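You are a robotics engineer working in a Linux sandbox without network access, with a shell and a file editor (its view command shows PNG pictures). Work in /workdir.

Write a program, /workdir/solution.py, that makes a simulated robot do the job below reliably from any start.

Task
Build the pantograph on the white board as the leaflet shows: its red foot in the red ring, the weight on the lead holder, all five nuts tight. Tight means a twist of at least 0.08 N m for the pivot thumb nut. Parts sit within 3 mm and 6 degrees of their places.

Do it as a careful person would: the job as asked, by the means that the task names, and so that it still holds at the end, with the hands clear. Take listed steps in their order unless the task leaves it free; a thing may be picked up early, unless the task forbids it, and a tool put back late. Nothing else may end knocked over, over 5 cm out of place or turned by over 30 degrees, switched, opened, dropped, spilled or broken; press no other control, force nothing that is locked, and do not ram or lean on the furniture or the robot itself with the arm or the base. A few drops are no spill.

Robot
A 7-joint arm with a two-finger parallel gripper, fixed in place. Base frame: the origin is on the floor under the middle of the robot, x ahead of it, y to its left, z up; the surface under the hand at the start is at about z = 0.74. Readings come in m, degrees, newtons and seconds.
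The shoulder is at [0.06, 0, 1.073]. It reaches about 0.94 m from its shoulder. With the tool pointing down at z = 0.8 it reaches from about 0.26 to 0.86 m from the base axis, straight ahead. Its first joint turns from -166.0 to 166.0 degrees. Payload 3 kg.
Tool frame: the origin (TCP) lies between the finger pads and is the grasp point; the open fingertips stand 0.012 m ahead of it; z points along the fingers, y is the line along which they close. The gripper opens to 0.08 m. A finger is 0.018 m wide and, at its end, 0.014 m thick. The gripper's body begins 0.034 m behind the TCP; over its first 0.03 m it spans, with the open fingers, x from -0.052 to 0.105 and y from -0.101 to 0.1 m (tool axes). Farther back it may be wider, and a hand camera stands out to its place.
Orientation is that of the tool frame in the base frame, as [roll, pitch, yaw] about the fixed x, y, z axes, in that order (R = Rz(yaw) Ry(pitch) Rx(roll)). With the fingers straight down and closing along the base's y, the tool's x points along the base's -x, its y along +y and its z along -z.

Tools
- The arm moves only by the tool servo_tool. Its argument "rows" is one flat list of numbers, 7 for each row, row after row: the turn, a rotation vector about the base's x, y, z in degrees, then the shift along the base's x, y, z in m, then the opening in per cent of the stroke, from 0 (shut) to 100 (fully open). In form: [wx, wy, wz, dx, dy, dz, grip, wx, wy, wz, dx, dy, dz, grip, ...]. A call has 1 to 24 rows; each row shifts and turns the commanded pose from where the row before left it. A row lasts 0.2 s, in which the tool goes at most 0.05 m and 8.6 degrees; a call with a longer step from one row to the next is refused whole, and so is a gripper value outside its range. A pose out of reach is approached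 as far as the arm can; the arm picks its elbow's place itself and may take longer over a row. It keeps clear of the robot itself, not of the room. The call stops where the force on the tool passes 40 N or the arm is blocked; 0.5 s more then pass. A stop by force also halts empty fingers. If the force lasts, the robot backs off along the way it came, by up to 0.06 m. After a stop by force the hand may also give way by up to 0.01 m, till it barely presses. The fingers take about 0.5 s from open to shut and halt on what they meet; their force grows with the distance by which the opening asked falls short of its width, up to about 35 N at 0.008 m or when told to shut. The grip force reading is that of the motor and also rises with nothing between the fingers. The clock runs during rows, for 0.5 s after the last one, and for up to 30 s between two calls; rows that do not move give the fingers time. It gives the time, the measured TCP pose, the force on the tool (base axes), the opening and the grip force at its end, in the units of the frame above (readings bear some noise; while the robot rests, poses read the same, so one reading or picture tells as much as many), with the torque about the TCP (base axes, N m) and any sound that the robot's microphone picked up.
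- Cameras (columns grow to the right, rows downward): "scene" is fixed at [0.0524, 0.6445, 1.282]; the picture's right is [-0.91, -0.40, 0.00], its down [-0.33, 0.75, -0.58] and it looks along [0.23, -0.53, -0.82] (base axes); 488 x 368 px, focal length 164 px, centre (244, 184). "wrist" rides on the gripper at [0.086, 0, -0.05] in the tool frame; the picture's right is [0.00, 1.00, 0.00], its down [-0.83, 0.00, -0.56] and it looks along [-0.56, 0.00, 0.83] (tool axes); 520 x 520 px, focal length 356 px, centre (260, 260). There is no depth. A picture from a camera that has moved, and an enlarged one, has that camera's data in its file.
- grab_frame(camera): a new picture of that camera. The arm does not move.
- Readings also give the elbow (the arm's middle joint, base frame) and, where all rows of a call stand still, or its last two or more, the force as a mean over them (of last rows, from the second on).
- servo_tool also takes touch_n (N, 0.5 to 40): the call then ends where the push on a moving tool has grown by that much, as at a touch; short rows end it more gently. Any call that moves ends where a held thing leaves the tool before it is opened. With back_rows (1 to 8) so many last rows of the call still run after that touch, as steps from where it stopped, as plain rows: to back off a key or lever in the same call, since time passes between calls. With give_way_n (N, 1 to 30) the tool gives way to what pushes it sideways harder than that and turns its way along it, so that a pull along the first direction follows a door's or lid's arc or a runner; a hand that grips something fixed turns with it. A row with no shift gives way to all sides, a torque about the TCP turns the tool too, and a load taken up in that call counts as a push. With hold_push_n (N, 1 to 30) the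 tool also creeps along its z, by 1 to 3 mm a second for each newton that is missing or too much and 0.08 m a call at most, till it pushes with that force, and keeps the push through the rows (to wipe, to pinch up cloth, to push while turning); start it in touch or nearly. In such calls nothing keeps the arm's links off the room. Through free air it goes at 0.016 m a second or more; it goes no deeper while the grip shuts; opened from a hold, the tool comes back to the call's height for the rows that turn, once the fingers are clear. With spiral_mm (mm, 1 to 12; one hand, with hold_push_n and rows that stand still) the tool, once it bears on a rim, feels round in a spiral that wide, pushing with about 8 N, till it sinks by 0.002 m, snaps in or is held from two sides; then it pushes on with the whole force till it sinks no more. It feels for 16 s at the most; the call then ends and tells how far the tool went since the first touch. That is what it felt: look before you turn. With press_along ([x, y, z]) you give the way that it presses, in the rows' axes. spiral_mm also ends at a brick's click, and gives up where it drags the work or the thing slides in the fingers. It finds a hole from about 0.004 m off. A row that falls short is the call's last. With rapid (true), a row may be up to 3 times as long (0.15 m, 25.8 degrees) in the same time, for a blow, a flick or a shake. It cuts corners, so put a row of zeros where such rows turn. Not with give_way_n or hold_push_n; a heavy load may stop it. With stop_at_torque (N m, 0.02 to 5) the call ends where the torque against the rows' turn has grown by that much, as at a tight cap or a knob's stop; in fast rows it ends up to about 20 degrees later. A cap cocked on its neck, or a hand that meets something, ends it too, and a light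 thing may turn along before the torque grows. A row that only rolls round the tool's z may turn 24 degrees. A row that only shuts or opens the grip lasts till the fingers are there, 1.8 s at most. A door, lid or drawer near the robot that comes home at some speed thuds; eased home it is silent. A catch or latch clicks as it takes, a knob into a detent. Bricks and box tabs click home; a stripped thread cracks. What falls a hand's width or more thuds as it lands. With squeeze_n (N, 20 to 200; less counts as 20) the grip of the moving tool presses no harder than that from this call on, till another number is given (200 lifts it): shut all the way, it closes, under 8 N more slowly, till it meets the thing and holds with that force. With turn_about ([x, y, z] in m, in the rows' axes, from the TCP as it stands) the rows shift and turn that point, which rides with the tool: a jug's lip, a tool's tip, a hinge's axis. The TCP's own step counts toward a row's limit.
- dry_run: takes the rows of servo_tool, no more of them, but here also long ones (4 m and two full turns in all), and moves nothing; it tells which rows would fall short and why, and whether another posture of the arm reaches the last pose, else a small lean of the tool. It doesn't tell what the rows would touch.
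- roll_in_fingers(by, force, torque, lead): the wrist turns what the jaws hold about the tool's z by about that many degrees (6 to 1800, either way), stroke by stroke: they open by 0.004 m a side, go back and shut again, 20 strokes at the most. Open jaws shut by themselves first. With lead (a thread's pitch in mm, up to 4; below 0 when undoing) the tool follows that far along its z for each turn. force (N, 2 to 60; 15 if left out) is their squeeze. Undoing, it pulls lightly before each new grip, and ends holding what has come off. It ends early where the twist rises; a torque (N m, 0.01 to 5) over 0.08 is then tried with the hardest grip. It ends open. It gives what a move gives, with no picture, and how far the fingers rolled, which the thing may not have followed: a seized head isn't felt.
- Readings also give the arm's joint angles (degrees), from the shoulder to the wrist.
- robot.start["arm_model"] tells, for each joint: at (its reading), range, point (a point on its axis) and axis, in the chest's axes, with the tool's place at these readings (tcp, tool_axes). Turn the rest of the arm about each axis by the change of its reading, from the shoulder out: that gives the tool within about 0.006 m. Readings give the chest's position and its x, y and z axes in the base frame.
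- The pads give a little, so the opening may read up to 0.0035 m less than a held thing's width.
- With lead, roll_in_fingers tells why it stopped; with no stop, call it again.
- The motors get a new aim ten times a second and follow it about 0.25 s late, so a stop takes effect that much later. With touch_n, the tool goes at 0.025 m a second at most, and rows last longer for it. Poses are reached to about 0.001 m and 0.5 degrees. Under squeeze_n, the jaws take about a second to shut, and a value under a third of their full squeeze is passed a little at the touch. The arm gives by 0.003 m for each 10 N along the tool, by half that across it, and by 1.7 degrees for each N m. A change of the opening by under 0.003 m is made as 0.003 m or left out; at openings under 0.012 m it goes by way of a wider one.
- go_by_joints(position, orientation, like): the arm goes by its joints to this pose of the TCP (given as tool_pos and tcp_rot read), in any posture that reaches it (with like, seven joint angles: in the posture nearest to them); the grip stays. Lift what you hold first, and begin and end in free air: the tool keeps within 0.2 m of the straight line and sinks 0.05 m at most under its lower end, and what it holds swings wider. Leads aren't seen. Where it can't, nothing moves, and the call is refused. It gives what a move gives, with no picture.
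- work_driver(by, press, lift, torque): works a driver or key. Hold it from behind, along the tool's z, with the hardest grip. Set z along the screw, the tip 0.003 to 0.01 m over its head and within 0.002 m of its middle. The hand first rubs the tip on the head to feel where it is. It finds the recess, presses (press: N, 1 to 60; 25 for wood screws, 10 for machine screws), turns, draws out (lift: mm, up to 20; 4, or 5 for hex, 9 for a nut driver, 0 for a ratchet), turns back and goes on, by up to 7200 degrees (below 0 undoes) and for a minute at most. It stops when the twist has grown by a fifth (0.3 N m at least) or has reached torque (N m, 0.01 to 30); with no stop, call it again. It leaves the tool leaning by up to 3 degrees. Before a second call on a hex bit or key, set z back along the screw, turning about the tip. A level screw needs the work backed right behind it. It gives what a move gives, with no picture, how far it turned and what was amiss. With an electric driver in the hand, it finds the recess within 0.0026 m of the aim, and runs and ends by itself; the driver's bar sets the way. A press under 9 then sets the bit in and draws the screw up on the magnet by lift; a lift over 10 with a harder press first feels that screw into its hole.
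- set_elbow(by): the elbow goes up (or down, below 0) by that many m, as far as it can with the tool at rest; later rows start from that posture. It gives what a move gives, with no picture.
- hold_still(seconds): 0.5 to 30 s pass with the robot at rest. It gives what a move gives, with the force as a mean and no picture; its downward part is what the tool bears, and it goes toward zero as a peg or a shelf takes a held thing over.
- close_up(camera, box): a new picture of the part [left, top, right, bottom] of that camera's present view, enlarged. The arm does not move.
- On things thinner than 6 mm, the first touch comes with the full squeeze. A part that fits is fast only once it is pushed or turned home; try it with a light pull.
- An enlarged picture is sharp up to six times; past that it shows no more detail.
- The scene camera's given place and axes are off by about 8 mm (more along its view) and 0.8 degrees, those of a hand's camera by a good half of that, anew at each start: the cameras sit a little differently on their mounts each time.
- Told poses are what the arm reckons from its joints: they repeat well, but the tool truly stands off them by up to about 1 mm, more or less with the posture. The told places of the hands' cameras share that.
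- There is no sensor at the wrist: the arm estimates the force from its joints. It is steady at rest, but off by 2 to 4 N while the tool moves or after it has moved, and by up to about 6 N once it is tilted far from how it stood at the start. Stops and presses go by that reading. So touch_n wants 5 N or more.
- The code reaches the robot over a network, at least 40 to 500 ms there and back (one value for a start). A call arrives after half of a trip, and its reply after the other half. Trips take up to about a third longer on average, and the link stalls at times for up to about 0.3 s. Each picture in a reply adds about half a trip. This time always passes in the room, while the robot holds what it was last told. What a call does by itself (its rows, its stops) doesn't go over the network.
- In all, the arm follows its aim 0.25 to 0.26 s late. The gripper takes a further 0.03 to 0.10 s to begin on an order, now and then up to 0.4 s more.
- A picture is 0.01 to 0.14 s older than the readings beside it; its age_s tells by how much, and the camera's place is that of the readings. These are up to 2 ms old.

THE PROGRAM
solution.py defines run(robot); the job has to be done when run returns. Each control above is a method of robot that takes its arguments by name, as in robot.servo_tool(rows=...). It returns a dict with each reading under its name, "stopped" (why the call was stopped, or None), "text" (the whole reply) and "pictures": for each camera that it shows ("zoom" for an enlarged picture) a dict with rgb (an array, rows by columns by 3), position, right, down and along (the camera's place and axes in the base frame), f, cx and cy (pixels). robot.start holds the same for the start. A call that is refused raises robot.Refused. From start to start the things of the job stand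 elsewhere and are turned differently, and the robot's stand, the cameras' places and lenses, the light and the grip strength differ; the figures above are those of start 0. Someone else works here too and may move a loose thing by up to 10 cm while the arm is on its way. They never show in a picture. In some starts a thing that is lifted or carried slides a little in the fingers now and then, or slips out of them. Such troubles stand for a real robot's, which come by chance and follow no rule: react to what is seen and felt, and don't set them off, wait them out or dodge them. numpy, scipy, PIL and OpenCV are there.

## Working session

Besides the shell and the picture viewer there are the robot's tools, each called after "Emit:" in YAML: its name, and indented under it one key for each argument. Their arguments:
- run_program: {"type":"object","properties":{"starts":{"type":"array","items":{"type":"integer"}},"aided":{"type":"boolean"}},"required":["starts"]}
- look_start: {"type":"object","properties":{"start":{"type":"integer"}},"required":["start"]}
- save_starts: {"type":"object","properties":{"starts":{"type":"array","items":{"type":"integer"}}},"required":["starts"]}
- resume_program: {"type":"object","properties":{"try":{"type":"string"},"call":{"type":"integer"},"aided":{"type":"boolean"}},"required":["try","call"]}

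Start 0 reads:
t: 0.0
tool_pos: [0.3452, 0.3408, 1.0672]
tcp_rot: [180.0, 0.0, -180.0]
wrist_force: [0.0, 0.0, 0.0]
ft_torque: [0.0, 0.0, 0.0]
gripper_width: 0.08
grasp_force: 0.1
joint angles: [50.1, -17.4, 0.0, 138.1, 0.0, 59.3, 50.0]
elbow: [0.0501, -0.0118, 1.3987]
chest position: [0.0001, 0.0001, 1.0729]
chest axes: [[1.0, 0.0, 0.0], [0.0, 1.0, 0.0], [0.0, 0.0, 1.0]]
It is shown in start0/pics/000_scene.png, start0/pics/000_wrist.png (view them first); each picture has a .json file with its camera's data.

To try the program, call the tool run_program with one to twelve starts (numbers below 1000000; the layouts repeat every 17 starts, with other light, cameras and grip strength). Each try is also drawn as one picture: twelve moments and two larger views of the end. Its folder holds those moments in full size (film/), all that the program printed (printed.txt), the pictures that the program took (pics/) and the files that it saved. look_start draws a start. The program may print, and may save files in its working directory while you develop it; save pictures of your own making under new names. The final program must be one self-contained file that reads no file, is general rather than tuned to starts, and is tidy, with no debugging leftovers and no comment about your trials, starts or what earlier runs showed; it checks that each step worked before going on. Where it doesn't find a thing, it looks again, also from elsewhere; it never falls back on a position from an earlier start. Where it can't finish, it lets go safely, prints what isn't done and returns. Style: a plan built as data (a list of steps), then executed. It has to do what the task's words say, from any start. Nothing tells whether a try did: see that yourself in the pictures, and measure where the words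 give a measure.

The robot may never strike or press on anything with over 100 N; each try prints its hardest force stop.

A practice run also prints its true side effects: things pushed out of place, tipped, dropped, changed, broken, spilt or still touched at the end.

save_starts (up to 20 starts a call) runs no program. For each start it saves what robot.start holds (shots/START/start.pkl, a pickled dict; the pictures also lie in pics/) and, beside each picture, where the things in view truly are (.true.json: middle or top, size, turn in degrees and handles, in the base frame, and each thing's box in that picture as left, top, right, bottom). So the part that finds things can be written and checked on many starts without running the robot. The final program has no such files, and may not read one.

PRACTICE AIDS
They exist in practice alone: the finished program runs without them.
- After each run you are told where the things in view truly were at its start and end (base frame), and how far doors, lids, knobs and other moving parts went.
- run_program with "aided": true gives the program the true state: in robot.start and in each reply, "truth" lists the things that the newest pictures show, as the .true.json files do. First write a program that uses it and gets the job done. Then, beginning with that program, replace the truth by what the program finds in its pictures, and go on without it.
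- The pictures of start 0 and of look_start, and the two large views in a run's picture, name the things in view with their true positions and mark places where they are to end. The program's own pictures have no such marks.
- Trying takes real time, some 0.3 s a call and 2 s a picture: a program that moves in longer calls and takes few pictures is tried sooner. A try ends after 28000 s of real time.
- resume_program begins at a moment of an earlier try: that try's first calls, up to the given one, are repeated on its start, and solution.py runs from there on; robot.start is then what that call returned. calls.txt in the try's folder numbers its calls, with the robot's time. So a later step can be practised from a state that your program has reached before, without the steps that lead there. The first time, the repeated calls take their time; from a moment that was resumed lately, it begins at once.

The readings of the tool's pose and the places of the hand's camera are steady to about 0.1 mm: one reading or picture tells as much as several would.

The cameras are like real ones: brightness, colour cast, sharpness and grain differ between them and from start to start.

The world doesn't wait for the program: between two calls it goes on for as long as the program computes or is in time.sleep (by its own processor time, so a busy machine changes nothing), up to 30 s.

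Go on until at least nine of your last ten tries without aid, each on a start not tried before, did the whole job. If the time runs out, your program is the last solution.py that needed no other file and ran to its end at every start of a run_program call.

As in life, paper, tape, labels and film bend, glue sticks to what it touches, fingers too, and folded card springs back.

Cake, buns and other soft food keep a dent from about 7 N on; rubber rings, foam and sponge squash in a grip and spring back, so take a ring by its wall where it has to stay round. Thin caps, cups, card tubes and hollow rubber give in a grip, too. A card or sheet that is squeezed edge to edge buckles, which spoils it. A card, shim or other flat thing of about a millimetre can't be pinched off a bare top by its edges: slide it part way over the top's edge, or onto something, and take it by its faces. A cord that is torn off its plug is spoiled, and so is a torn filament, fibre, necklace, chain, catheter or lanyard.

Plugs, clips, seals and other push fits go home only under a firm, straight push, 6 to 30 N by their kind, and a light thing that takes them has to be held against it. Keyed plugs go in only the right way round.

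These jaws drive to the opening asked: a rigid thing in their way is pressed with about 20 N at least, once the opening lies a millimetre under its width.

```bash
cd /workdir; ls -laR . | head -50; cat start0/pics/*.json; nproc; free -g; python3 -V
```

```text
.:
total 16
drwxr-xr-x  4 agent agent 4096 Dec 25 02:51 .
drwxr-xr-x 22 root  root  4096 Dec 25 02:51 ..
drwxr-xr-x  2 agent agent 4096 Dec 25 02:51 pics
drwxr-xr-x  3 agent agent 4096 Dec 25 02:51 start0

./pics:
total 8
drwxr-xr-x 2 agent agent 4096 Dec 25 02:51 .
drwxr-xr-x 4 agent agent 4096 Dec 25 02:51 ..

./start0:
total 12
drwxr-xr-x 3 agent agent 4096 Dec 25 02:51 .
drwxr-xr-x 4 agent agent 4096 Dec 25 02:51 ..
drwxr-xr-x 2 agent agent 4096 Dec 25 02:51 pics

./start0/pics:
total 652
drwxr-xr-x 2 agent agent   4096 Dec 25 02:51 .
drwxr-xr-x 3 agent agent   4096 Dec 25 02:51 ..
-rw-r--r-- 1 agent agent    198 Jan  1  1970 000_scene.json
-rw-r--r-- 1 agent agent 282053 Jan  1  1970 000_scene.png
-rw-r--r-- 1 agent agent    194 Jan  1  1970 000_wrist.json
-rw-r--r-- 1 agent agent 366378 Jan  1  1970 000_wrist.png
{"position": [0.0524, 0.6445, 1.282], "right": [-0.9145, -0.4045, 0.0], "down": [-0.3303, 0.7468, -0.5772], "along": [0.2335, -0.5279, -0.8166], "f": 163.5, "cx": 244.0, "cy": 184.0, "age_s": 0.028}{"position": [0.2592, 0.3403, 1.1172], "right": [-0.0018, 1.0, -0.0012], "down": [0.8272, 0.0022, 0.562], "along": [0.562, 0.0001, -0.8272], "f": 356.5, "cx": 260.0, "cy": 260.0, "age_s": 0.035}2
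               total        used        free      shared  buff/cache   available
Mem:               3           0           3           0           0           3
Swap:              0           0           0
Python 3.13.15
```

View /workdir/start0/pics/000_scene.png

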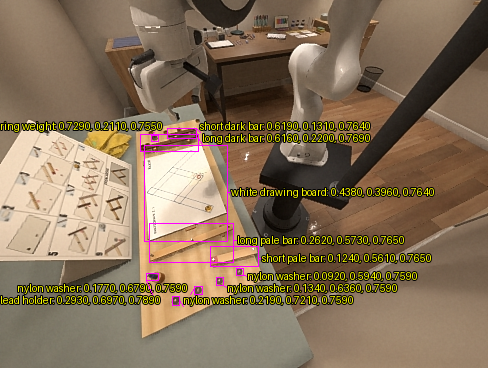

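View /workdir/start0/pics/000_wrist.png

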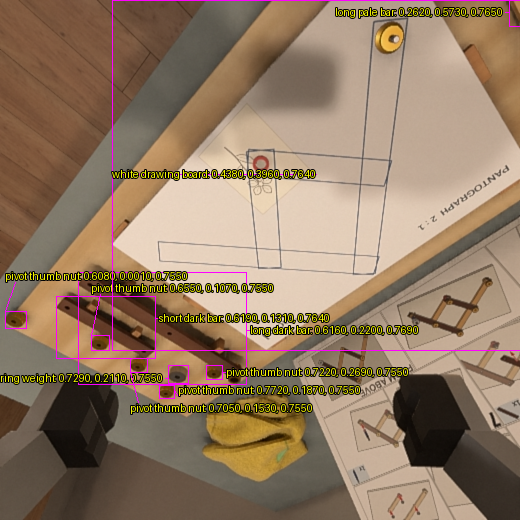

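Emit:
save_starts:
  starts: [0,1,2,3,4,5,6,7,8,9,10,11,12,13,14,15,16]

```text
shots/0: start.pkl, pics/000_scene.true.json, pics/000_wrist.true.json
shots/1: start.pkl, pics/000_scene.true.json, pics/000_wrist.true.json
shots/2: start.pkl, pics/000_scene.true.json, pics/000_wrist.true.json
shots/3: start.pkl, pics/000_scene.true.json, pics/000_wrist.true.json
shots/4: start.pkl, pics/000_scene.true.json, pics/000_wrist.true.json
shots/5: start.pkl, pics/000_scene.true.json, pics/000_wrist.true.json
shots/6: start.pkl, pics/000_scene.true.json, pics/000_wrist.true.json
shots/7: start.pkl, pics/000_scene.true.json, pics/000_wrist.true.json
shots/8: start.pkl, pics/000_scene.true.json, pics/000_wrist.true.json
shots/9: start.pkl, pics/000_scene.true.json, pics/000_wrist.true.json
shots/10: start.pkl, pics/000_scene.true.json, pics/000_wrist.true.json
shots/11: start.pkl, pics/000_scene.true.json, pics/000_wrist.true.json
shots/12: start.pkl, pics/000_scene.true.json, pics/000_wrist.true.json
shots/13: start.pkl, pics/000_scene.true.json, pics/000_wrist.true.json
shots/14: start.pkl, pics/000_scene.true.json, pics/000_wrist.true.json
shots/15: start.pkl, pics/000_scene.true.json, pics/000_wrist.true.json
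shots/16: start.pkl, pics/000_scene.true.json, pics/000_wrist.true.json
```

Emit:
look_start:
  start: 1

```text
t: 0.0
tool_pos: [0.4988, -0.0623, 1.0431]
tcp_rot: [180.0, 0.1, -180.0]
wrist_force: [0.0, 0.0, 0.0]
ft_torque: [0.0, 0.0, 0.0]
gripper_width: 0.0802
grasp_force: 0.0
joint angles: [-6.6, -16.1, -1.4, 140.6, -0.5, 55.4, -7.7]
elbow: [0.051, -0.001, 1.399]
chest position: [0.0001, 0.0, 1.073]
chest axes: [[1.0, 0.0, 0.0], [0.0, 1.0, 0.0], [0.0, 0.0, 1.0]]
pictures: runs/002_start1/pics/000_scene.png, runs/002_start1/pics/000_wrist.png
```

```bash
cd /workdir; ls -R shots/0 runs; cat shots/0/pics/000_scene.true.json; echo; cat shots/0/pics/000_wrist.true.json; python3 -c "
import pickle
d=pickle.load(open('shots/0/start.pkl','rb'))
for k,v in d.items():
    if k!='pictures': print(k,v)
    else:
        for c,p in v.items(): print(c,{a:(b if a!='rgb' else b.shape) for a,b in p.items()})
"; pip list 2>/dev/null
```

```text
runs:
002_start1

runs/002_start1:
pics

runs/002_start1/pics:
000_scene.json
000_scene.png
000_wrist.json
000_wrist.png

shots/0:
pics
start.pkl

shots/0/pics:
000_scene.json
000_scene.png
000_scene.true.json
000_wrist.json
000_wrist.png
000_wrist.true.json
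{"time_s": 0.0, "things": [{"name": "long pale bar", "centre": [0.262, 0.573, 0.765], "size": [0.262, 0.022, 0.031], "yaw": 45.0, "tilt": 0, "foot_top_z": [0.749, 0.78], "box": [149, 223, 233, 262]}, {"name": "short pale bar", "centre": [0.124, 0.561, 0.765], "size": [0.142, 0.022, 0.031], "yaw": -143.0, "tilt": 0, "foot_top_z": [0.749, 0.78], "box": [210, 246, 258, 266]}, {"name": "nylon washer", "centre": [0.092, 0.594, 0.759], "size": [0.019, 0.019, 0.004], "yaw": -45.0, "tilt": 0, "foot_top_z": [0.757, 0.761], "box": [236, 268, 243, 275]}, {"name": "nylon washer", "centre": [0.134, 0.636, 0.759], "size": [0.019, 0.019, 0.004], "yaw": -45.0, "tilt": 0, "foot_top_z": [0.757, 0.761], "box": [216, 277, 223, 285]}, {"name": "nylon washer", "centre": [0.177, 0.679, 0.759], "size": [0.019, 0.019, 0.004], "yaw": -45.0, "tilt": 0, "foot_top_z": [0.757, 0.761], "box": [194, 286, 202, 294]}, {"name": "nylon washer", "centre": [0.219, 0.721, 0.759], "size": [0.019, 0.019, 0.004], "yaw": -45.0, "tilt": 0, "foot_top_z": [0.757, 0.761], "box": [172, 296, 179, 305]}, {"name": "long dark bar", "centre": [0.616, 0.22, 0.769], "size": [0.264, 0.022, 0.037], "yaw": 45.0, "tilt": 0, "foot_top_z": [0.751, 0.788], "box": [140, 134, 198, 151]}, {"name": "short dark bar", "centre": [0.619, 0.131, 0.764], "size": [0.142, 0.022, 0.007], "yaw": 45.0, "tilt": 0, "foot_top_z": [0.761, 0.768], "box": [167, 128, 196, 138]}, {"name": "lead holder", "centre": [0.293, 0.697, 0.789], "size": [0.012, 0.012, 0.08], "yaw": -45.0, "tilt": 0, "foot_top_z": [0.749, 0.829], "box": [146, 273, 158, 280]}, {"name": "ring weight", "centre": [0.729, 0.211, 0.755], "size": [0.028, 0.028, 0.012], "yaw": 82.0, "tilt": 0, "foot_top_z": [0.749, 0.761], "box": [151, 135, 158, 141]}, {"name": "pivot thumb nut", "centre":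 [0.655, 0.107, 0.755], "size": [0.024, 0.024, 0.012], "yaw": 155.0, "tilt": 0, "foot_top_z": [0.749, 0.761]}, {"name": "pivot thumb nut", "centre": [0.608, 0.001, 0.755], "size": [0.024, 0.024, 0.012], "yaw": -132.0, "tilt": 0, "foot_top_z": [0.749, 0.761]}, {"name": "pivot thumb nut", "centre": [0.705, 0.153, 0.755], "size": [0.024, 0.024, 0.012], "yaw": 151.0, "tilt": 0, "foot_top_z": [0.749, 0.761]}, {"name": "pivot thumb nut", "centre": [0.772, 0.187, 0.755], "size": [0.024, 0.024, 0.012], "yaw": -150.0, "tilt": 0, "foot_top_z": [0.749, 0.761]}, {"name": "pivot thumb nut", "centre": [0.722, 0.269, 0.755], "size": [0.024, 0.024, 0.012], "yaw": 49.0, "tilt": 0, "foot_top_z": [0.749, 0.761]}, {"name": "white drawing board", "centre": [0.438, 0.396, 0.764], "size": [0.39, 0.262, 0.03], "yaw": -45.0, "tilt": 0, "foot_top_z": [0.749, 0.779], "box": [144, 145, 227, 241]}]}
{"time_s": 0.0, "things": [{"name": "long pale bar", "centre": [0.262, 0.573, 0.765], "size": [0.262, 0.022, 0.031], "yaw": 45.0, "tilt": 0, "foot_top_z": [0.749, 0.78], "box": [509, 0, 520, 26]}, {"name": "short pale bar", "centre": [0.124, 0.561, 0.765], "size": [0.142, 0.022, 0.031], "yaw": -143.0, "tilt": 0, "foot_top_z": [0.749, 0.78]}, {"name": "nylon washer", "centre": [0.092, 0.594, 0.759], "size": [0.019, 0.019, 0.004], "yaw": -45.0, "tilt": 0, "foot_top_z": [0.757, 0.761]}, {"name": "nylon washer", "centre": [0.134, 0.636, 0.759], "size": [0.019, 0.019, 0.004], "yaw": -45.0, "tilt": 0, "foot_top_z": [0.757, 0.761]}, {"name": "nylon washer", "centre": [0.177, 0.679, 0.759], "size": [0.019, 0.019, 0.004], "yaw": -45.0, "tilt": 0, "foot_top_z": [0.757, 0.761]}, {"name": "nylon washer", "centre": [0.219, 0.721, 0.759], "size": [0.019, 0.019, 0.004], "yaw": -45.0, "tilt": 0, "foot_top_z": [0.757, 0.761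]}, {"name": "long dark bar", "centre": [0.616, 0.22, 0.769], "size": [0.264, 0.022, 0.037], "yaw": 45.0, "tilt": 0, "foot_top_z": [0.751, 0.788], "box": [78, 272, 246, 384]}, {"name": "short dark bar", "centre": [0.619, 0.131, 0.764], "size": [0.142, 0.022, 0.007], "yaw": 45.0, "tilt": 0, "foot_top_z": [0.761, 0.768], "box": [56, 296, 155, 358]}, {"name": "lead holder", "centre": [0.293, 0.697, 0.789], "size": [0.012, 0.012, 0.08], "yaw": -45.0, "tilt": 0, "foot_top_z": [0.749, 0.829]}, {"name": "ring weight", "centre": [0.729, 0.211, 0.755], "size": [0.028, 0.028, 0.012], "yaw": 82.0, "tilt": 0, "foot_top_z": [0.749, 0.761], "box": [168, 365, 188, 383]}, {"name": "pivot thumb nut", "centre": [0.655, 0.107, 0.755], "size": [0.024, 0.024, 0.012], "yaw": 155.0, "tilt": 0, "foot_top_z": [0.749, 0.761], "box": [91, 335, 109, 350]}, {"name": "pivot thumb nut", "centre": [0.608, 0.001, 0.755], "size": [0.024, 0.024, 0.012], "yaw": -132.0, "tilt": 0, "foot_top_z": [0.749, 0.761], "box": [5, 311, 26, 328]}, {"name": "pivot thumb nut", "centre": [0.705, 0.153, 0.755], "size": [0.024, 0.024, 0.012], "yaw": 151.0, "tilt": 0, "foot_top_z": [0.749, 0.761], "box": [130, 358, 147, 372]}, {"name": "pivot thumb nut", "centre": [0.772, 0.187, 0.755], "size": [0.024, 0.024, 0.012], "yaw": -150.0, "tilt": 0, "foot_top_z": [0.749, 0.761], "box": [159, 385, 174, 398]}, {"name": "pivot thumb nut", "centre": [0.722, 0.269, 0.755], "size": [0.024, 0.024, 0.012], "yaw": 49.0, "tilt": 0, "foot_top_z": [0.749, 0.761], "box": [206, 365, 222, 379]}, {"name": "white drawing board", "centre": [0.438, 0.396, 0.764], "size": [0.39, 0.262, 0.03], "yaw": -45.0, "tilt": 0, "foot_top_z": [0.749, 0.779], "box": [112, 0, 520, 350]}]}stopped None
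text t: 0.0
tool_pos: [0.3452, 0.3408, 1.0672]
tcp_rot: [180.0, 0.0, -180.0]
wrist_force: [0.0, 0.0, 0.0]
ft_torque: [0.0, 0.0, 0.0]
gripper_width: 0.08
grasp_force: 0.1
joint angles: [50.1, -17.4, 0.0, 138.1, 0.0, 59.3, 50.0]
elbow: [0.0501, -0.0118, 1.3987]
chest position: [0.0001, 0.0001, 1.0729]
chest axes: [[1.0, 0.0, 0.0], [0.0, 1.0, 0.0], [0.0, 0.0, 1.0]]
t 0.0
tool_pos [0.3452, 0.3408, 1.0672]
tcp_rot [180.0, 0.0, -180.0]
wrist_force [0.0, 0.0, 0.0]
ft_torque [0.0, 0.0, 0.0]
gripper_width 0.08
grasp_force 0.1
joint angles [50.1, -17.4, 0.0, 138.1, 0.0, 59.3, 50.0]
elbow [0.0501, -0.0118, 1.3987]
chest position [0.0001, 0.0001, 1.0729]
chest axes [[1.0, 0.0, 0.0], [0.0, 1.0, 0.0], [0.0, 0.0, 1.0]]
scene {'position': array([0.0524, 0.6445, 1.282 ]), 'right': array([-0.9145, -0.4045,  0.    ]), 'down': array([-0.3303,  0.7468, -0.5772]), 'along': array([ 0.2335, -0.5279, -0.8166]), 'f': 163.5, 'cx': 244.0, 'cy': 184.0, 'age_s': 0.028, 'rgb': (368, 488, 3)}
wrist {'position': array([0.2592, 0.3403, 1.1172]), 'right': array([-0.0018,  1.    , -0.0012]), 'down': array([0.8272, 0.0022, 0.562 ]), 'along': array([ 5.620e-01,  1.000e-04, -8.272e-01]), 'f': 356.5, 'cx': 260.0, 'cy': 260.0, 'age_s': 0.035, 'rgb': (520, 520, 3)}
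arm_model {'at': [50.11, -17.42, -0.04, 138.13, -0.02, 59.32, 50.05], 'range': [[-164.0, 164.0], [-99.0, 99.0], [-164.0, 164.0], [6.0, 174.0], [-164.0, 164.0], [-33.0, 179.0], [-209.0, 119.0]], 'point': [[0.06, 0.0, 0.0], [0.06, 0.0, 0.0], [-0.0007, -0.0726, 0.3015], [0.0499, -0.0122, 0.3262], [0.2888, 0.2733, 0.201], [0.2888, 0.2733, 0.201], [0.3453, 0.3407, 0.094]], 'axis': [[0.0, 0.0, 1.0], [-0.7672, 0.6414, 0.0], [-0.192, -0.2297, 0.9541], [-0.7668, 0.6419, 0.0002], [0.5518, 0.6593, -0.5107], [-0.7669, 0.6418, -0.0001], [-0.0002, -0.0005, -1.0]], 'slides': [False, False, False, False, False, False, False], 'tcp': [0.3452, 0.3406, -0.006], 'tool_axes': [[-1.0, -0.0005, 0.0002], [-0.0005, 1.0, -0.0005], [-0.0002, -0.0005, -1.0]]}
```

View /workdir/runs/002_start1/pics/000_scene.png

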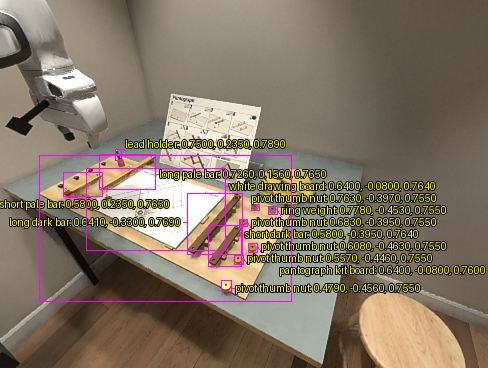

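View /workdir/runs/002_start1/pics/000_wrist.png

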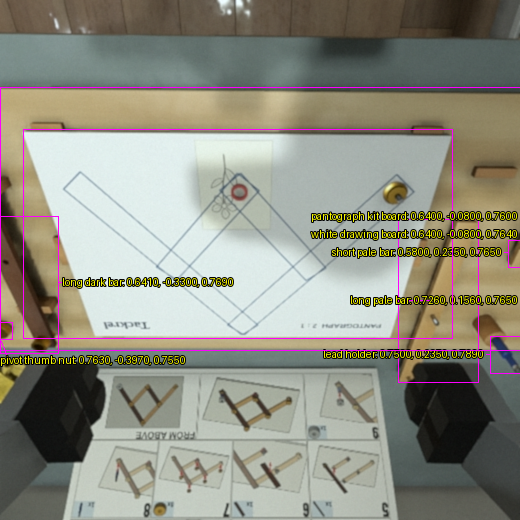

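```bash
cd /workdir; mkdir -p tmp; cat > tmp/mont.py <<'E'
import pickle, numpy as np, json
from PIL import Image
for cam,nm in (('wrist','w'),('scene','s')):
    ims=[pickle.load(open(f'shots/{i}/start.pkl','rb'))['pictures'][cam]['rgb'] for i in range(17)]
    h,w,_=ims[0].shape
    for part,(a,b) in enumerate(((0,9),(9,17))):
        M=np.zeros((3*h,3*w,3),np.uint8)
        for k,im in enumerate(ims[a:b]):
            M[(k//3)*h:(k//3)*h+im.shape[0],(k%3)*w:(k%3)*w+im.shape[1]]=im
        Image.fromarray(M).save(f'tmp/m_{nm}{part}.png')
for i in range(17):
    d=pickle.load(open(f'shots/{i}/start.pkl','rb'))
    T={}
    for c in('scene','wrist'):
        for t in json.load(open(f'shots/{i}/pics/000_{c}.true.json'))['things']:
            T[(t['name'],tuple(t['centre']))]=t
    b=[t for t in T.values() if t['name']=='white drawing board'][0]
    print(i,d['tool_pos'],d['tcp_rot'],d['joint angles'],'board',b['centre'],b['yaw'],b['size'], d['pictures']['wrist']['f'])
    a=np.radians(b['yaw']);R=np.array([[np.cos(a),-np.sin(a)],[np.sin(a),np.cos(a)]])
    for t in sorted(T.values(),key=lambda t:t['name']):
        if t is b: continue
        p=R.T@(np.array(t['centre'][:2])-b['centre'][:2])
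        print('    ',t['name'],np.round(p,3),t['foot_top_z'],t['size'],(t['yaw']-b['yaw']+180)%360-180, t['tilt'])
E
python3 tmp/mont.py > tmp/layout.txt; grep -v '^  ' tmp/layout.txt; head -75 tmp/layout.txt
```

```text
0 [0.3452, 0.3408, 1.0672] [180.0, 0.0, -180.0] [50.1, -17.4, 0.0, 138.1, 0.0, 59.3, 50.0] board [0.438, 0.396, 0.764] -45.0 [0.39, 0.262, 0.03] 356.5
1 [0.4988, -0.0623, 1.0431] [180.0, 0.1, -180.0] [-6.6, -16.1, -1.4, 140.6, -0.5, 55.4, -7.7] board [0.64, -0.08, 0.764] -90.0 [0.39, 0.262, 0.03] 356.5
0 [0.3452, 0.3408, 1.0672] [180.0, 0.0, -180.0] [50.1, -17.4, 0.0, 138.1, 0.0, 59.3, 50.0] board [0.438, 0.396, 0.764] -45.0 [0.39, 0.262, 0.03] 356.5
     lead holder [-0.315  0.11 ] [0.749, 0.829] [0.012, 0.012, 0.08] 0.0 0
     long dark bar [0.25  0.001] [0.751, 0.788] [0.264, 0.022, 0.037] 90.0 0
     long pale bar [-0.25   0.001] [0.749, 0.78] [0.262, 0.022, 0.031] 90.0 0
     nylon washer [-0.385 -0.105] [0.757, 0.761] [0.019, 0.019, 0.004] 0.0 0
     nylon washer [-0.385 -0.045] [0.757, 0.761] [0.019, 0.019, 0.004] 0.0 0
     nylon washer [-0.385  0.016] [0.757, 0.761] [0.019, 0.019, 0.004] 0.0 0
     nylon washer [-0.385  0.075] [0.757, 0.761] [0.019, 0.019, 0.004] 0.0 0
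     pivot thumb nut [ 0.358 -0.051] [0.749, 0.761] [0.024, 0.024, 0.012] -160.0 0
     pivot thumb nut [ 0.4   -0.159] [0.749, 0.761] [0.024, 0.024, 0.012] -87.0 0
     pivot thumb nut [0.361 0.017] [0.749, 0.761] [0.024, 0.024, 0.012] -164.0 0
     pivot thumb nut [0.384 0.088] [0.749, 0.761] [0.024, 0.024, 0.012] -105.0 0
     pivot thumb nut [0.291 0.111] [0.749, 0.761] [0.024, 0.024, 0.012] 94.0 0
     ring weight [0.337 0.075] [0.749, 0.761] [0.028, 0.028, 0.012] 127.0 0
     short dark bar [ 0.315 -0.059] [0.761, 0.768] [0.142, 0.022, 0.007] 90.0 0
     short pale bar [-0.339 -0.105] [0.749, 0.78] [0.142, 0.022, 0.031] -98.0 0
1 [0.4988, -0.0623, 1.0431] [180.0, 0.1, -180.0] [-6.6, -16.1, -1.4, 140.6, -0.5, 55.4, -7.7] board [0.64, -0.08, 0.764] -90.0 [0.39, 0.262, 0.03] 356.5
     lead holder [-0.315  0.11 ] [0.749, 0.829] [0.012, 0.012, 0.08] 0.0 0
     long dark bar [0.25  0.001] [0.751, 0.788] [0.264, 0.022, 0.037] 90.0 0
     long pale bar [-0.236  0.086] [0.749, 0.78] [0.262, 0.022, 0.031] 90.0 0
     pantograph kit board [0. 0.] [0.74, 0.781] [0.86, 0.33, 0.041] 0.0 0
     pivot thumb nut [ 0.366 -0.083] [0.749, 0.761] [0.024, 0.024, 0.012] -27.0 0
     pivot thumb nut [ 0.376 -0.161] [0.749, 0.761] [0.024, 0.024, 0.012] -112.0 0
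     pivot thumb nut [ 0.383 -0.032] [0.749, 0.761] [0.024, 0.024, 0.012] 116.0 0
     pivot thumb nut [0.317 0.123] [0.749, 0.761] [0.024, 0.024, 0.012] 156.0 0
     pivot thumb nut [0.315 0.043] [0.749, 0.761] [0.024, 0.024, 0.012] 110.0 0
     ring weight [0.373 0.138] [0.749, 0.761] [0.028, 0.028, 0.012] -86.0 0
     short dark bar [ 0.315 -0.06 ] [0.761, 0.768] [0.142, 0.022, 0.007] 90.0 0
     short pale bar [-0.315 -0.06 ] [0.749, 0.78] [0.142, 0.022, 0.031] 90.0 0Traceback (most recent call last):
  File "/workdir/tmp/mont.py", line 17, in <module>
    b=[t for t in T.values() if t['name']=='white drawing board'][0]
      ~~~~~~~~~~~~~~~~~~~~~~~~~~~~~~~~~~~~~~~~~~~~~~~~~~~~~~~~~~~^^^
IndexError: list index out of range
```

View /workdir/tmp/m_w0.png

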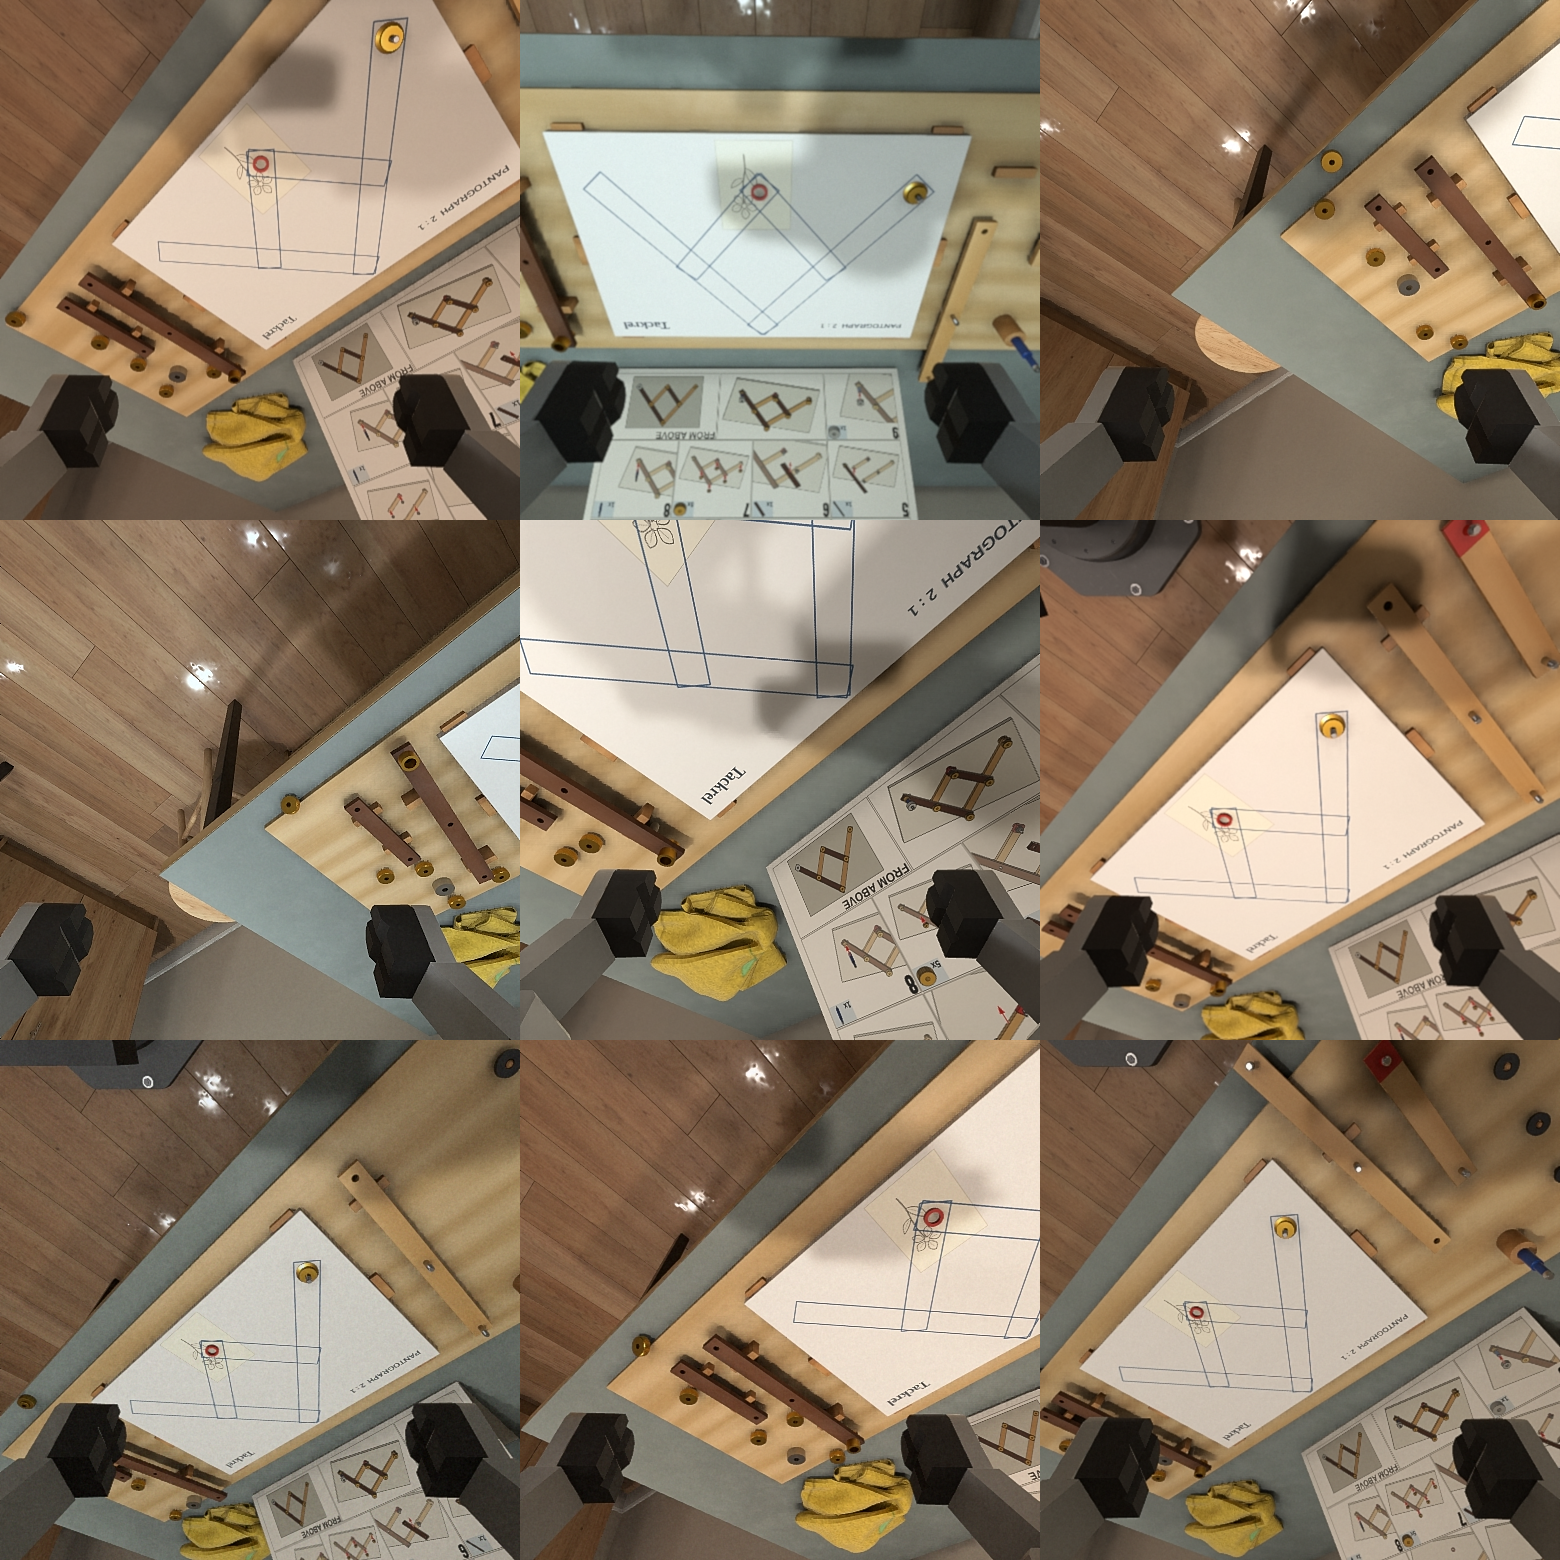

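```bash
cd /workdir; cat > tmp/lay.py <<'E'
import pickle, numpy as np, json
for i in range(17):
    d=pickle.load(open(f'shots/{i}/start.pkl','rb'))
    T={}
    for c in('scene','wrist'):
        for t in json.load(open(f'shots/{i}/pics/000_{c}.true.json'))['things']:
            T[(t['name'],tuple(t['centre']))]=t
    b=[t for t in T.values() if t['name'] in('white drawing board','pantograph kit board')]
    if not b:
        print(i,d['tool_pos'],'no board',[(t['name'],t['centre']) for t in T.values()]);continue
    b=b[0]
    print(i,d['tool_pos'],d['joint angles'],'board',b['centre'],b['yaw'], d['pictures']['wrist']['f'], d['pictures']['scene']['position'])
    a=np.radians(b['yaw']);R=np.array([[np.cos(a),-np.sin(a)],[np.sin(a),np.cos(a)]])
    s=''
    for t in sorted(T.values(),key=lambda t:t['name']):
        if 'board' in t['name']: continue
        p=R.T@(np.array(t['centre'][:2])-b['centre'][:2])
        n=''.join(w[0] for w in t['name'].split())
        s+=f" {n}({p[0]*1000:.0f},{p[1]*1000:.0f}"+(f",{(t['yaw']-b['yaw']+180)%360-180:.0f}" if 'bar' in t['name'] else '')+')'
    print('   ',s)
E
python3 tmp/lay.py
```

```text
0 [0.3452, 0.3408, 1.0672] [50.1, -17.4, 0.0, 138.1, 0.0, 59.3, 50.0] board [0.438, 0.396, 0.764] -45.0 356.5 [0.0524 0.6445 1.282 ]
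     lh(-315,110) ldb(250,1,90) lpb(-250,1,90) nw(-385,-105) nw(-385,-45) nw(-385,16) nw(-385,75) ptn(358,-51) ptn(400,-159) ptn(361,17) ptn(384,88) ptn(291,111) rw(337,75) sdb(315,-59,90) spb(-339,-105,-98)
1 [0.4988, -0.0623, 1.0431] [-6.6, -16.1, -1.4, 140.6, -0.5, 55.4, -7.7] board [0.64, -0.08, 0.764] -90.0 356.5 [ 0.2274 -0.6461  1.2848]
     lh(-315,110) ldb(250,1,90) lpb(-236,86,90) ptn(366,-83) ptn(376,-161) ptn(383,-32) ptn(317,123) ptn(315,43) rw(373,138) sdb(315,-60,90) spb(-315,-60,90)
2 [0.482, 0.0059, 1.0797] no board [('long pale bar', [0.262, 0.573, 0.765]), ('short pale bar', [0.216, 0.585, 0.765]), ('long dark bar', [0.616, 0.22, 0.769]), ('short dark bar', [0.619, 0.131, 0.764]), ('ring weight', [0.696, 0.146, 0.755]), ('pivot thumb nut', [0.651, 0.096, 0.755]), ('pivot thumb nut', [0.53, 0.035, 0.746]), ('pivot thumb nut', [0.583, 0.029, 0.755]), ('pivot thumb nut', [0.783, 0.185, 0.755]), ('pivot thumb nut', [0.804, 0.241, 0.755])]
3 [0.4286, -0.0744, 1.0574] no board [('long pale bar', [0.291, 0.501, 0.765]), ('short pale bar', [0.172, 0.513, 0.765]), ('long dark bar', [0.626, 0.166, 0.769]), ('short dark bar', [0.654, 0.095, 0.764]), ('ring weight', [0.767, 0.209, 0.755]), ('pivot thumb nut', [0.744, 0.117, 0.755]), ('pivot thumb nut', [0.74, 0.281, 0.755]), ('pivot thumb nut', [0.802, 0.239, 0.755]), ('pivot thumb nut', [0.618, -0.026, 0.751]), ('pivot thumb nut', [0.728, 0.17, 0.755])]
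4 [0.4272, 0.3618, 0.9955] [43.8, -0.1, 0.8, 130.6, 0.0, 49.5, 44.5] board [0.368, 0.325, 0.764] -45.0 356.5 [ 0.4016 -0.6406  1.4461]
     ldb(250,1,90) lpb(-250,0,90) pl(2,320) ptn(385,-120) ptn(363,47) ptn(342,-177) ptn(322,56) rw(368,-31) sdb(315,-60,90) spb(-310,-96,-109)
5 [0.1878, 0.4561, 1.001] [74.1, -7.3, 0.3, 138.2, 0.0, 49.1, 74.3] board [0.403, 0.431, 0.764] -45.0 356.5 [ 0.4    -0.6397  1.2887]
     ldb(250,1,90) lpb(-250,0,90) ptn(361,-178) ptn(369,-44) ptn(370,69) ptn(310,154) rw(383,134) sdb(315,-60,90) spb(-315,-59,90)
6 [0.2401, 0.3341, 1.0367] [60.5, -27.4, 1.1, 151.6, 0.6, 55.8, 61.2] board [0.509, 0.325, 0.764] -45.0 356.5 [ 0.3959 -0.6428  1.444 ]
     ldb(252,23,-83) lpb(-250,0,90) nw(-385,-105) ptn(334,42) ptn(373,-120) ptn(359,-10) ptn(378,156) ptn(279,-192) rw(315,149) sdb(315,-60,90) spb(-445,37,112)
7 [0.3907, 0.2365, 1.0182] [35.3, -20.6, 0.2, 148.9, 0.1, 51.6, 35.4] board [0.474, 0.431, 0.764] -45.0 356.5 [ 0.2192 -0.6405  1.4467]
     ldb(250,1,90) lpb(-262,57,88) ptn(356,-82) ptn(332,-172) ptn(289,49) ptn(357,43) ptn(305,160) rw(350,115) sdb(315,-60,90) spb(-316,-60,90)
8 [0.2807, 0.4688, 1.0625] [64.8, -4.4, 0.0, 125.1, 0.0, 59.4, 64.8] board [0.509, 0.396, 0.764] -45.0 356.5 [ 0.2218 -0.4928  1.4436]
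     lh(-315,110) ldb(250,1,90) lpb(-248,-73,-85) nw(-385,-45) nw(-385,15) nw(-385,75) ptn(385,-60) ptn(355,98) rw(299,76) sdb(315,-60,90) spb(-315,-60,90)
9 [0.3419, 0.3439, 1.0661] [54.3, -17.3, -3.5, 138.1, -1.1, 59.2, 51.5] board [0.438, 0.325, 0.764] -45.0 356.5 [ 0.4055 -0.4915  1.2886]
     ldb(250,1,90) lpb(-245,-54,-85) ptn(392,146) ptn(361,-91) ptn(369,-14) ptn(327,159) rw(323,46) sdb(315,-59,90) spb(-315,-59,90)
10 [0.2245, 0.3938, 0.996] [66.9, -14.8, 0.4, 147.0, 0.1, 47.9, 67.2] board [0.544, 0.29, 0.764] -45.0 356.5 [ 0.4006 -0.4909  1.2853]
     lh(-315,110) ldb(250,1,90) lpb(-250,1,90) nw(-385,-105) nw(-385,-45) nw(-385,16) nw(-385,75) ptn(372,-107) ptn(374,-175) ptn(376,-59) ptn(342,82) ptn(374,151) rw(298,115) sdb(315,-59,90) spb(-313,-106,-73)
11 [0.4822, -0.0915, 0.9842] no board [('long pale bar', [0.302, 0.472, 0.765]), ('short pale bar', [0.244, 0.506, 0.765]), ('nylon washer', [0.163, 0.523, 0.759]), ('nylon washer', [0.205, 0.566, 0.759]), ('nylon washer', [0.247, 0.608, 0.759]), ('nylon washer', [0.29, 0.651, 0.759]), ('long dark bar', [0.687, 0.149, 0.769]), ('short dark bar', [0.689, 0.06, 0.764]), ('lead holder', [0.364, 0.626, 0.789]), ('ring weight', [0.774, 0.139, 0.755]), ('pivot thumb nut', [0.629, -0.025, 0.755]), ('pivot thumb nut', [0.573, 0.031, 0.755]), ('pivot thumb nut', [0.832, 0.086, 0.755]), ('pivot thumb nut', [0.794, 0.19, 0.755])]
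12 [0.427, 0.1855, 1.084] [25.6, -24.5, 1.1, 141.9, 0.4, 62.5, 26.3] board [0.403, 0.431, 0.764] -45.0 356.5 [0.0519 0.6454 1.4413]
     lh(-315,110) ldb(250,1,90) lpb(-250,0,90) nw(-385,76) ptn(396,113) ptn(279,-175) ptn(288,42) ptn(365,-177) ptn(360,59) rw(325,162) sdb(315,-60,90) spb(-311,-124,69)
13 [0.4508, 0.0563, 1.0377] [7.7, -24.6, 0.5, 149.2, 0.4, 55.3, 8.0] board [0.438, 0.396, 0.764] -45.0 356.5 [0.0512 0.6448 1.4415]
     lh(-315,110) ldb(250,1,90) lpb(-250,1,90) nw(-385,16) nw(-385,75) ptn(391,-142) ptn(359,65) ptn(355,13) ptn(301,52) ptn(390,105) rw(326,128) sdb(315,-59,90) spb(-315,-60,90)
14 [0.4849, -0.1489, 1.0073] no board [('long pale bar', [0.368, 0.467, 0.765]), ('short pale bar', [0.325, 0.528, 0.765]), ('nylon washer', [0.198, 0.488, 0.759]), ('nylon washer', [0.24, 0.53, 0.759]), ('nylon washer', [0.283, 0.573, 0.759]), ('nylon washer', [0.325, 0.615, 0.759]), ('long dark bar', [0.722, 0.114, 0.769]), ('short dark bar', [0.725, 0.025, 0.764]), ('lead holder', [0.399, 0.591, 0.789]), ('pivot thumb nut', [0.699, -0.059, 0.755]), ('pivot thumb nut', [0.849, 0.049, 0.755]), ('pivot thumb nut', [0.788, 0.117, 0.755]), ('pivot thumb nut', [0.795, 0.037, 0.755]), ('pivot thumb nut', [0.757, -0.021, 0.755])]
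15 [0.4279, 0.2287, 1.0163] [31.7, -15.7, 0.1, 144.4, 0.0, 51.2, 31.8] board [0.474, 0.29, 0.764] -45.0 356.5 [0.3993 0.4957 1.2815]
     lh(-315,110) ldb(250,1,90) lpb(-249,75,91) nw(-385,-105) nw(-385,-45) nw(-385,15) nw(-385,75) ptn(330,-176) ptn(377,-53) ptn(364,25) ptn(330,152) ptn(385,120) rw(313,46) sdb(315,-60,90) spb(-438,-113,96)
16 [0.5461, 0.0136, 1.0105] [0.9, -6.1, 0.7, 135.3, 0.1, 50.8, 1.5] board [0.474, 0.29, 0.764] -45.0 356.5 [ 0.4011 -0.6408  1.2857]
     ldb(250,1,90) lpb(-250,0,90) ptn(257,-175) ptn(385,-60) ptn(355,4) ptn(310,57) ptn(397,150) rw(330,158) sdb(315,-60,90) spb(-421,-156,15)
```

View /workdir/tmp/m_s0.png

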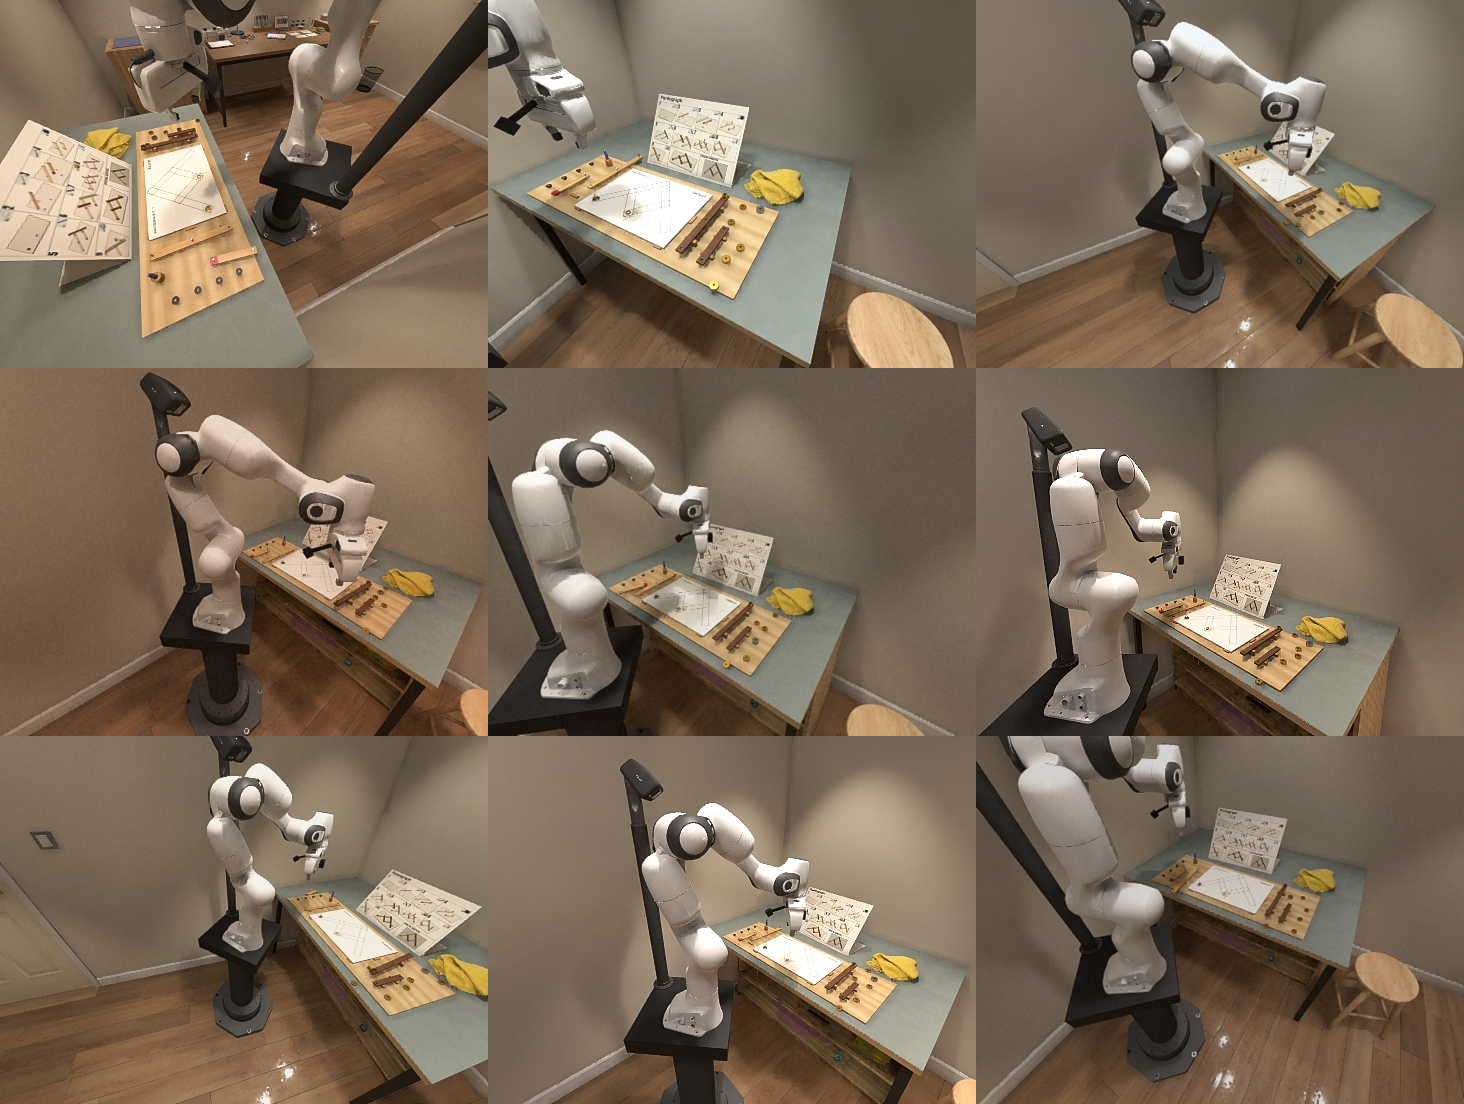

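```bash
cd /workdir; mkdir -p dev; cat > dev/base.py <<'E'
import numpy as np
from scipy.spatial.transform import Rotation as Rot
from PIL import Image

def down(yaw, tilt=0.0):
    """tool frame: fingers down, camera looking toward heading yaw; tilt>0 leans the fingers toward the heading"""
    return Rot.from_euler('z', yaw, degrees=True) * Rot.from_euler('y', -tilt, degrees=True) * Rot.from_euler('xyz', [180, 0, 180], degrees=True)

class Arm:
    def __init__(s, robot):
        s.r = robot; s.last = robot.start; s.grip = min(100., robot.start['gripper_width'] / 0.08 * 100)
    @property
    def p(s): return np.array(s.last['tool_pos'])
    @property
    def R(s): return Rot.from_euler('xyz', s.last['tcp_rot'], degrees=True)
    def go(s, p, R=None, grip=None, step=0.04, **kw):
        if grip is not None: s.grip = grip
        R = s.R if R is None else R
        d = np.array(p) - s.p; w = (R * s.R.inv()).as_rotvec(degrees=True)
        n = int(max(1, np.ceil(np.linalg.norm(d) / step), np.ceil(np.linalg.norm(w) / 8)))
        row = list(w / n) + list(d / n) + [s.grip]
        while n > 0:
            k = min(n, 24); n -= k
            s.last = s.r.servo_tool(rows=[float(v) for v in row] * k, **kw)
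            if s.last['stopped']: print('STOP', s.last['stopped']); break
        return s.last
    def look_at(s, target, dist, yaw, tilt):
        R = down(yaw, tilt)
        along = R.apply([-0.562, 0, 0.827])
        cam = np.array(target) - dist * along
        return s.go(cam - R.apply([0.086, 0, -0.05]), R)
E
cat dev/base.py > solution.py; cat >> solution.py <<'E'

def run(robot):
    a = Arm(robot)
    r = a.go(a.p + [0.1, 0, 0.03])
    print(r['text']); print(r.keys(), r['pictures'].keys())
    a.look_at([0.96, -0.08, 0.86], 0.36, 0, 20)
    print(a.last['text'])
    r = robot.grab_frame(camera='wrist')
    print(r['text'])
    for box in ([100,100,420,420],[100,130,260,290],[260,130,420,290],[100,230,260,390],[260,230,420,390]):
        r = robot.close_up(camera='wrist', box=box)
    print(r['text'], {k:(v if k!='rgb' else v.shape) for k,v in r['pictures']['zoom'].items()})
E
```

```text
(no output)
```

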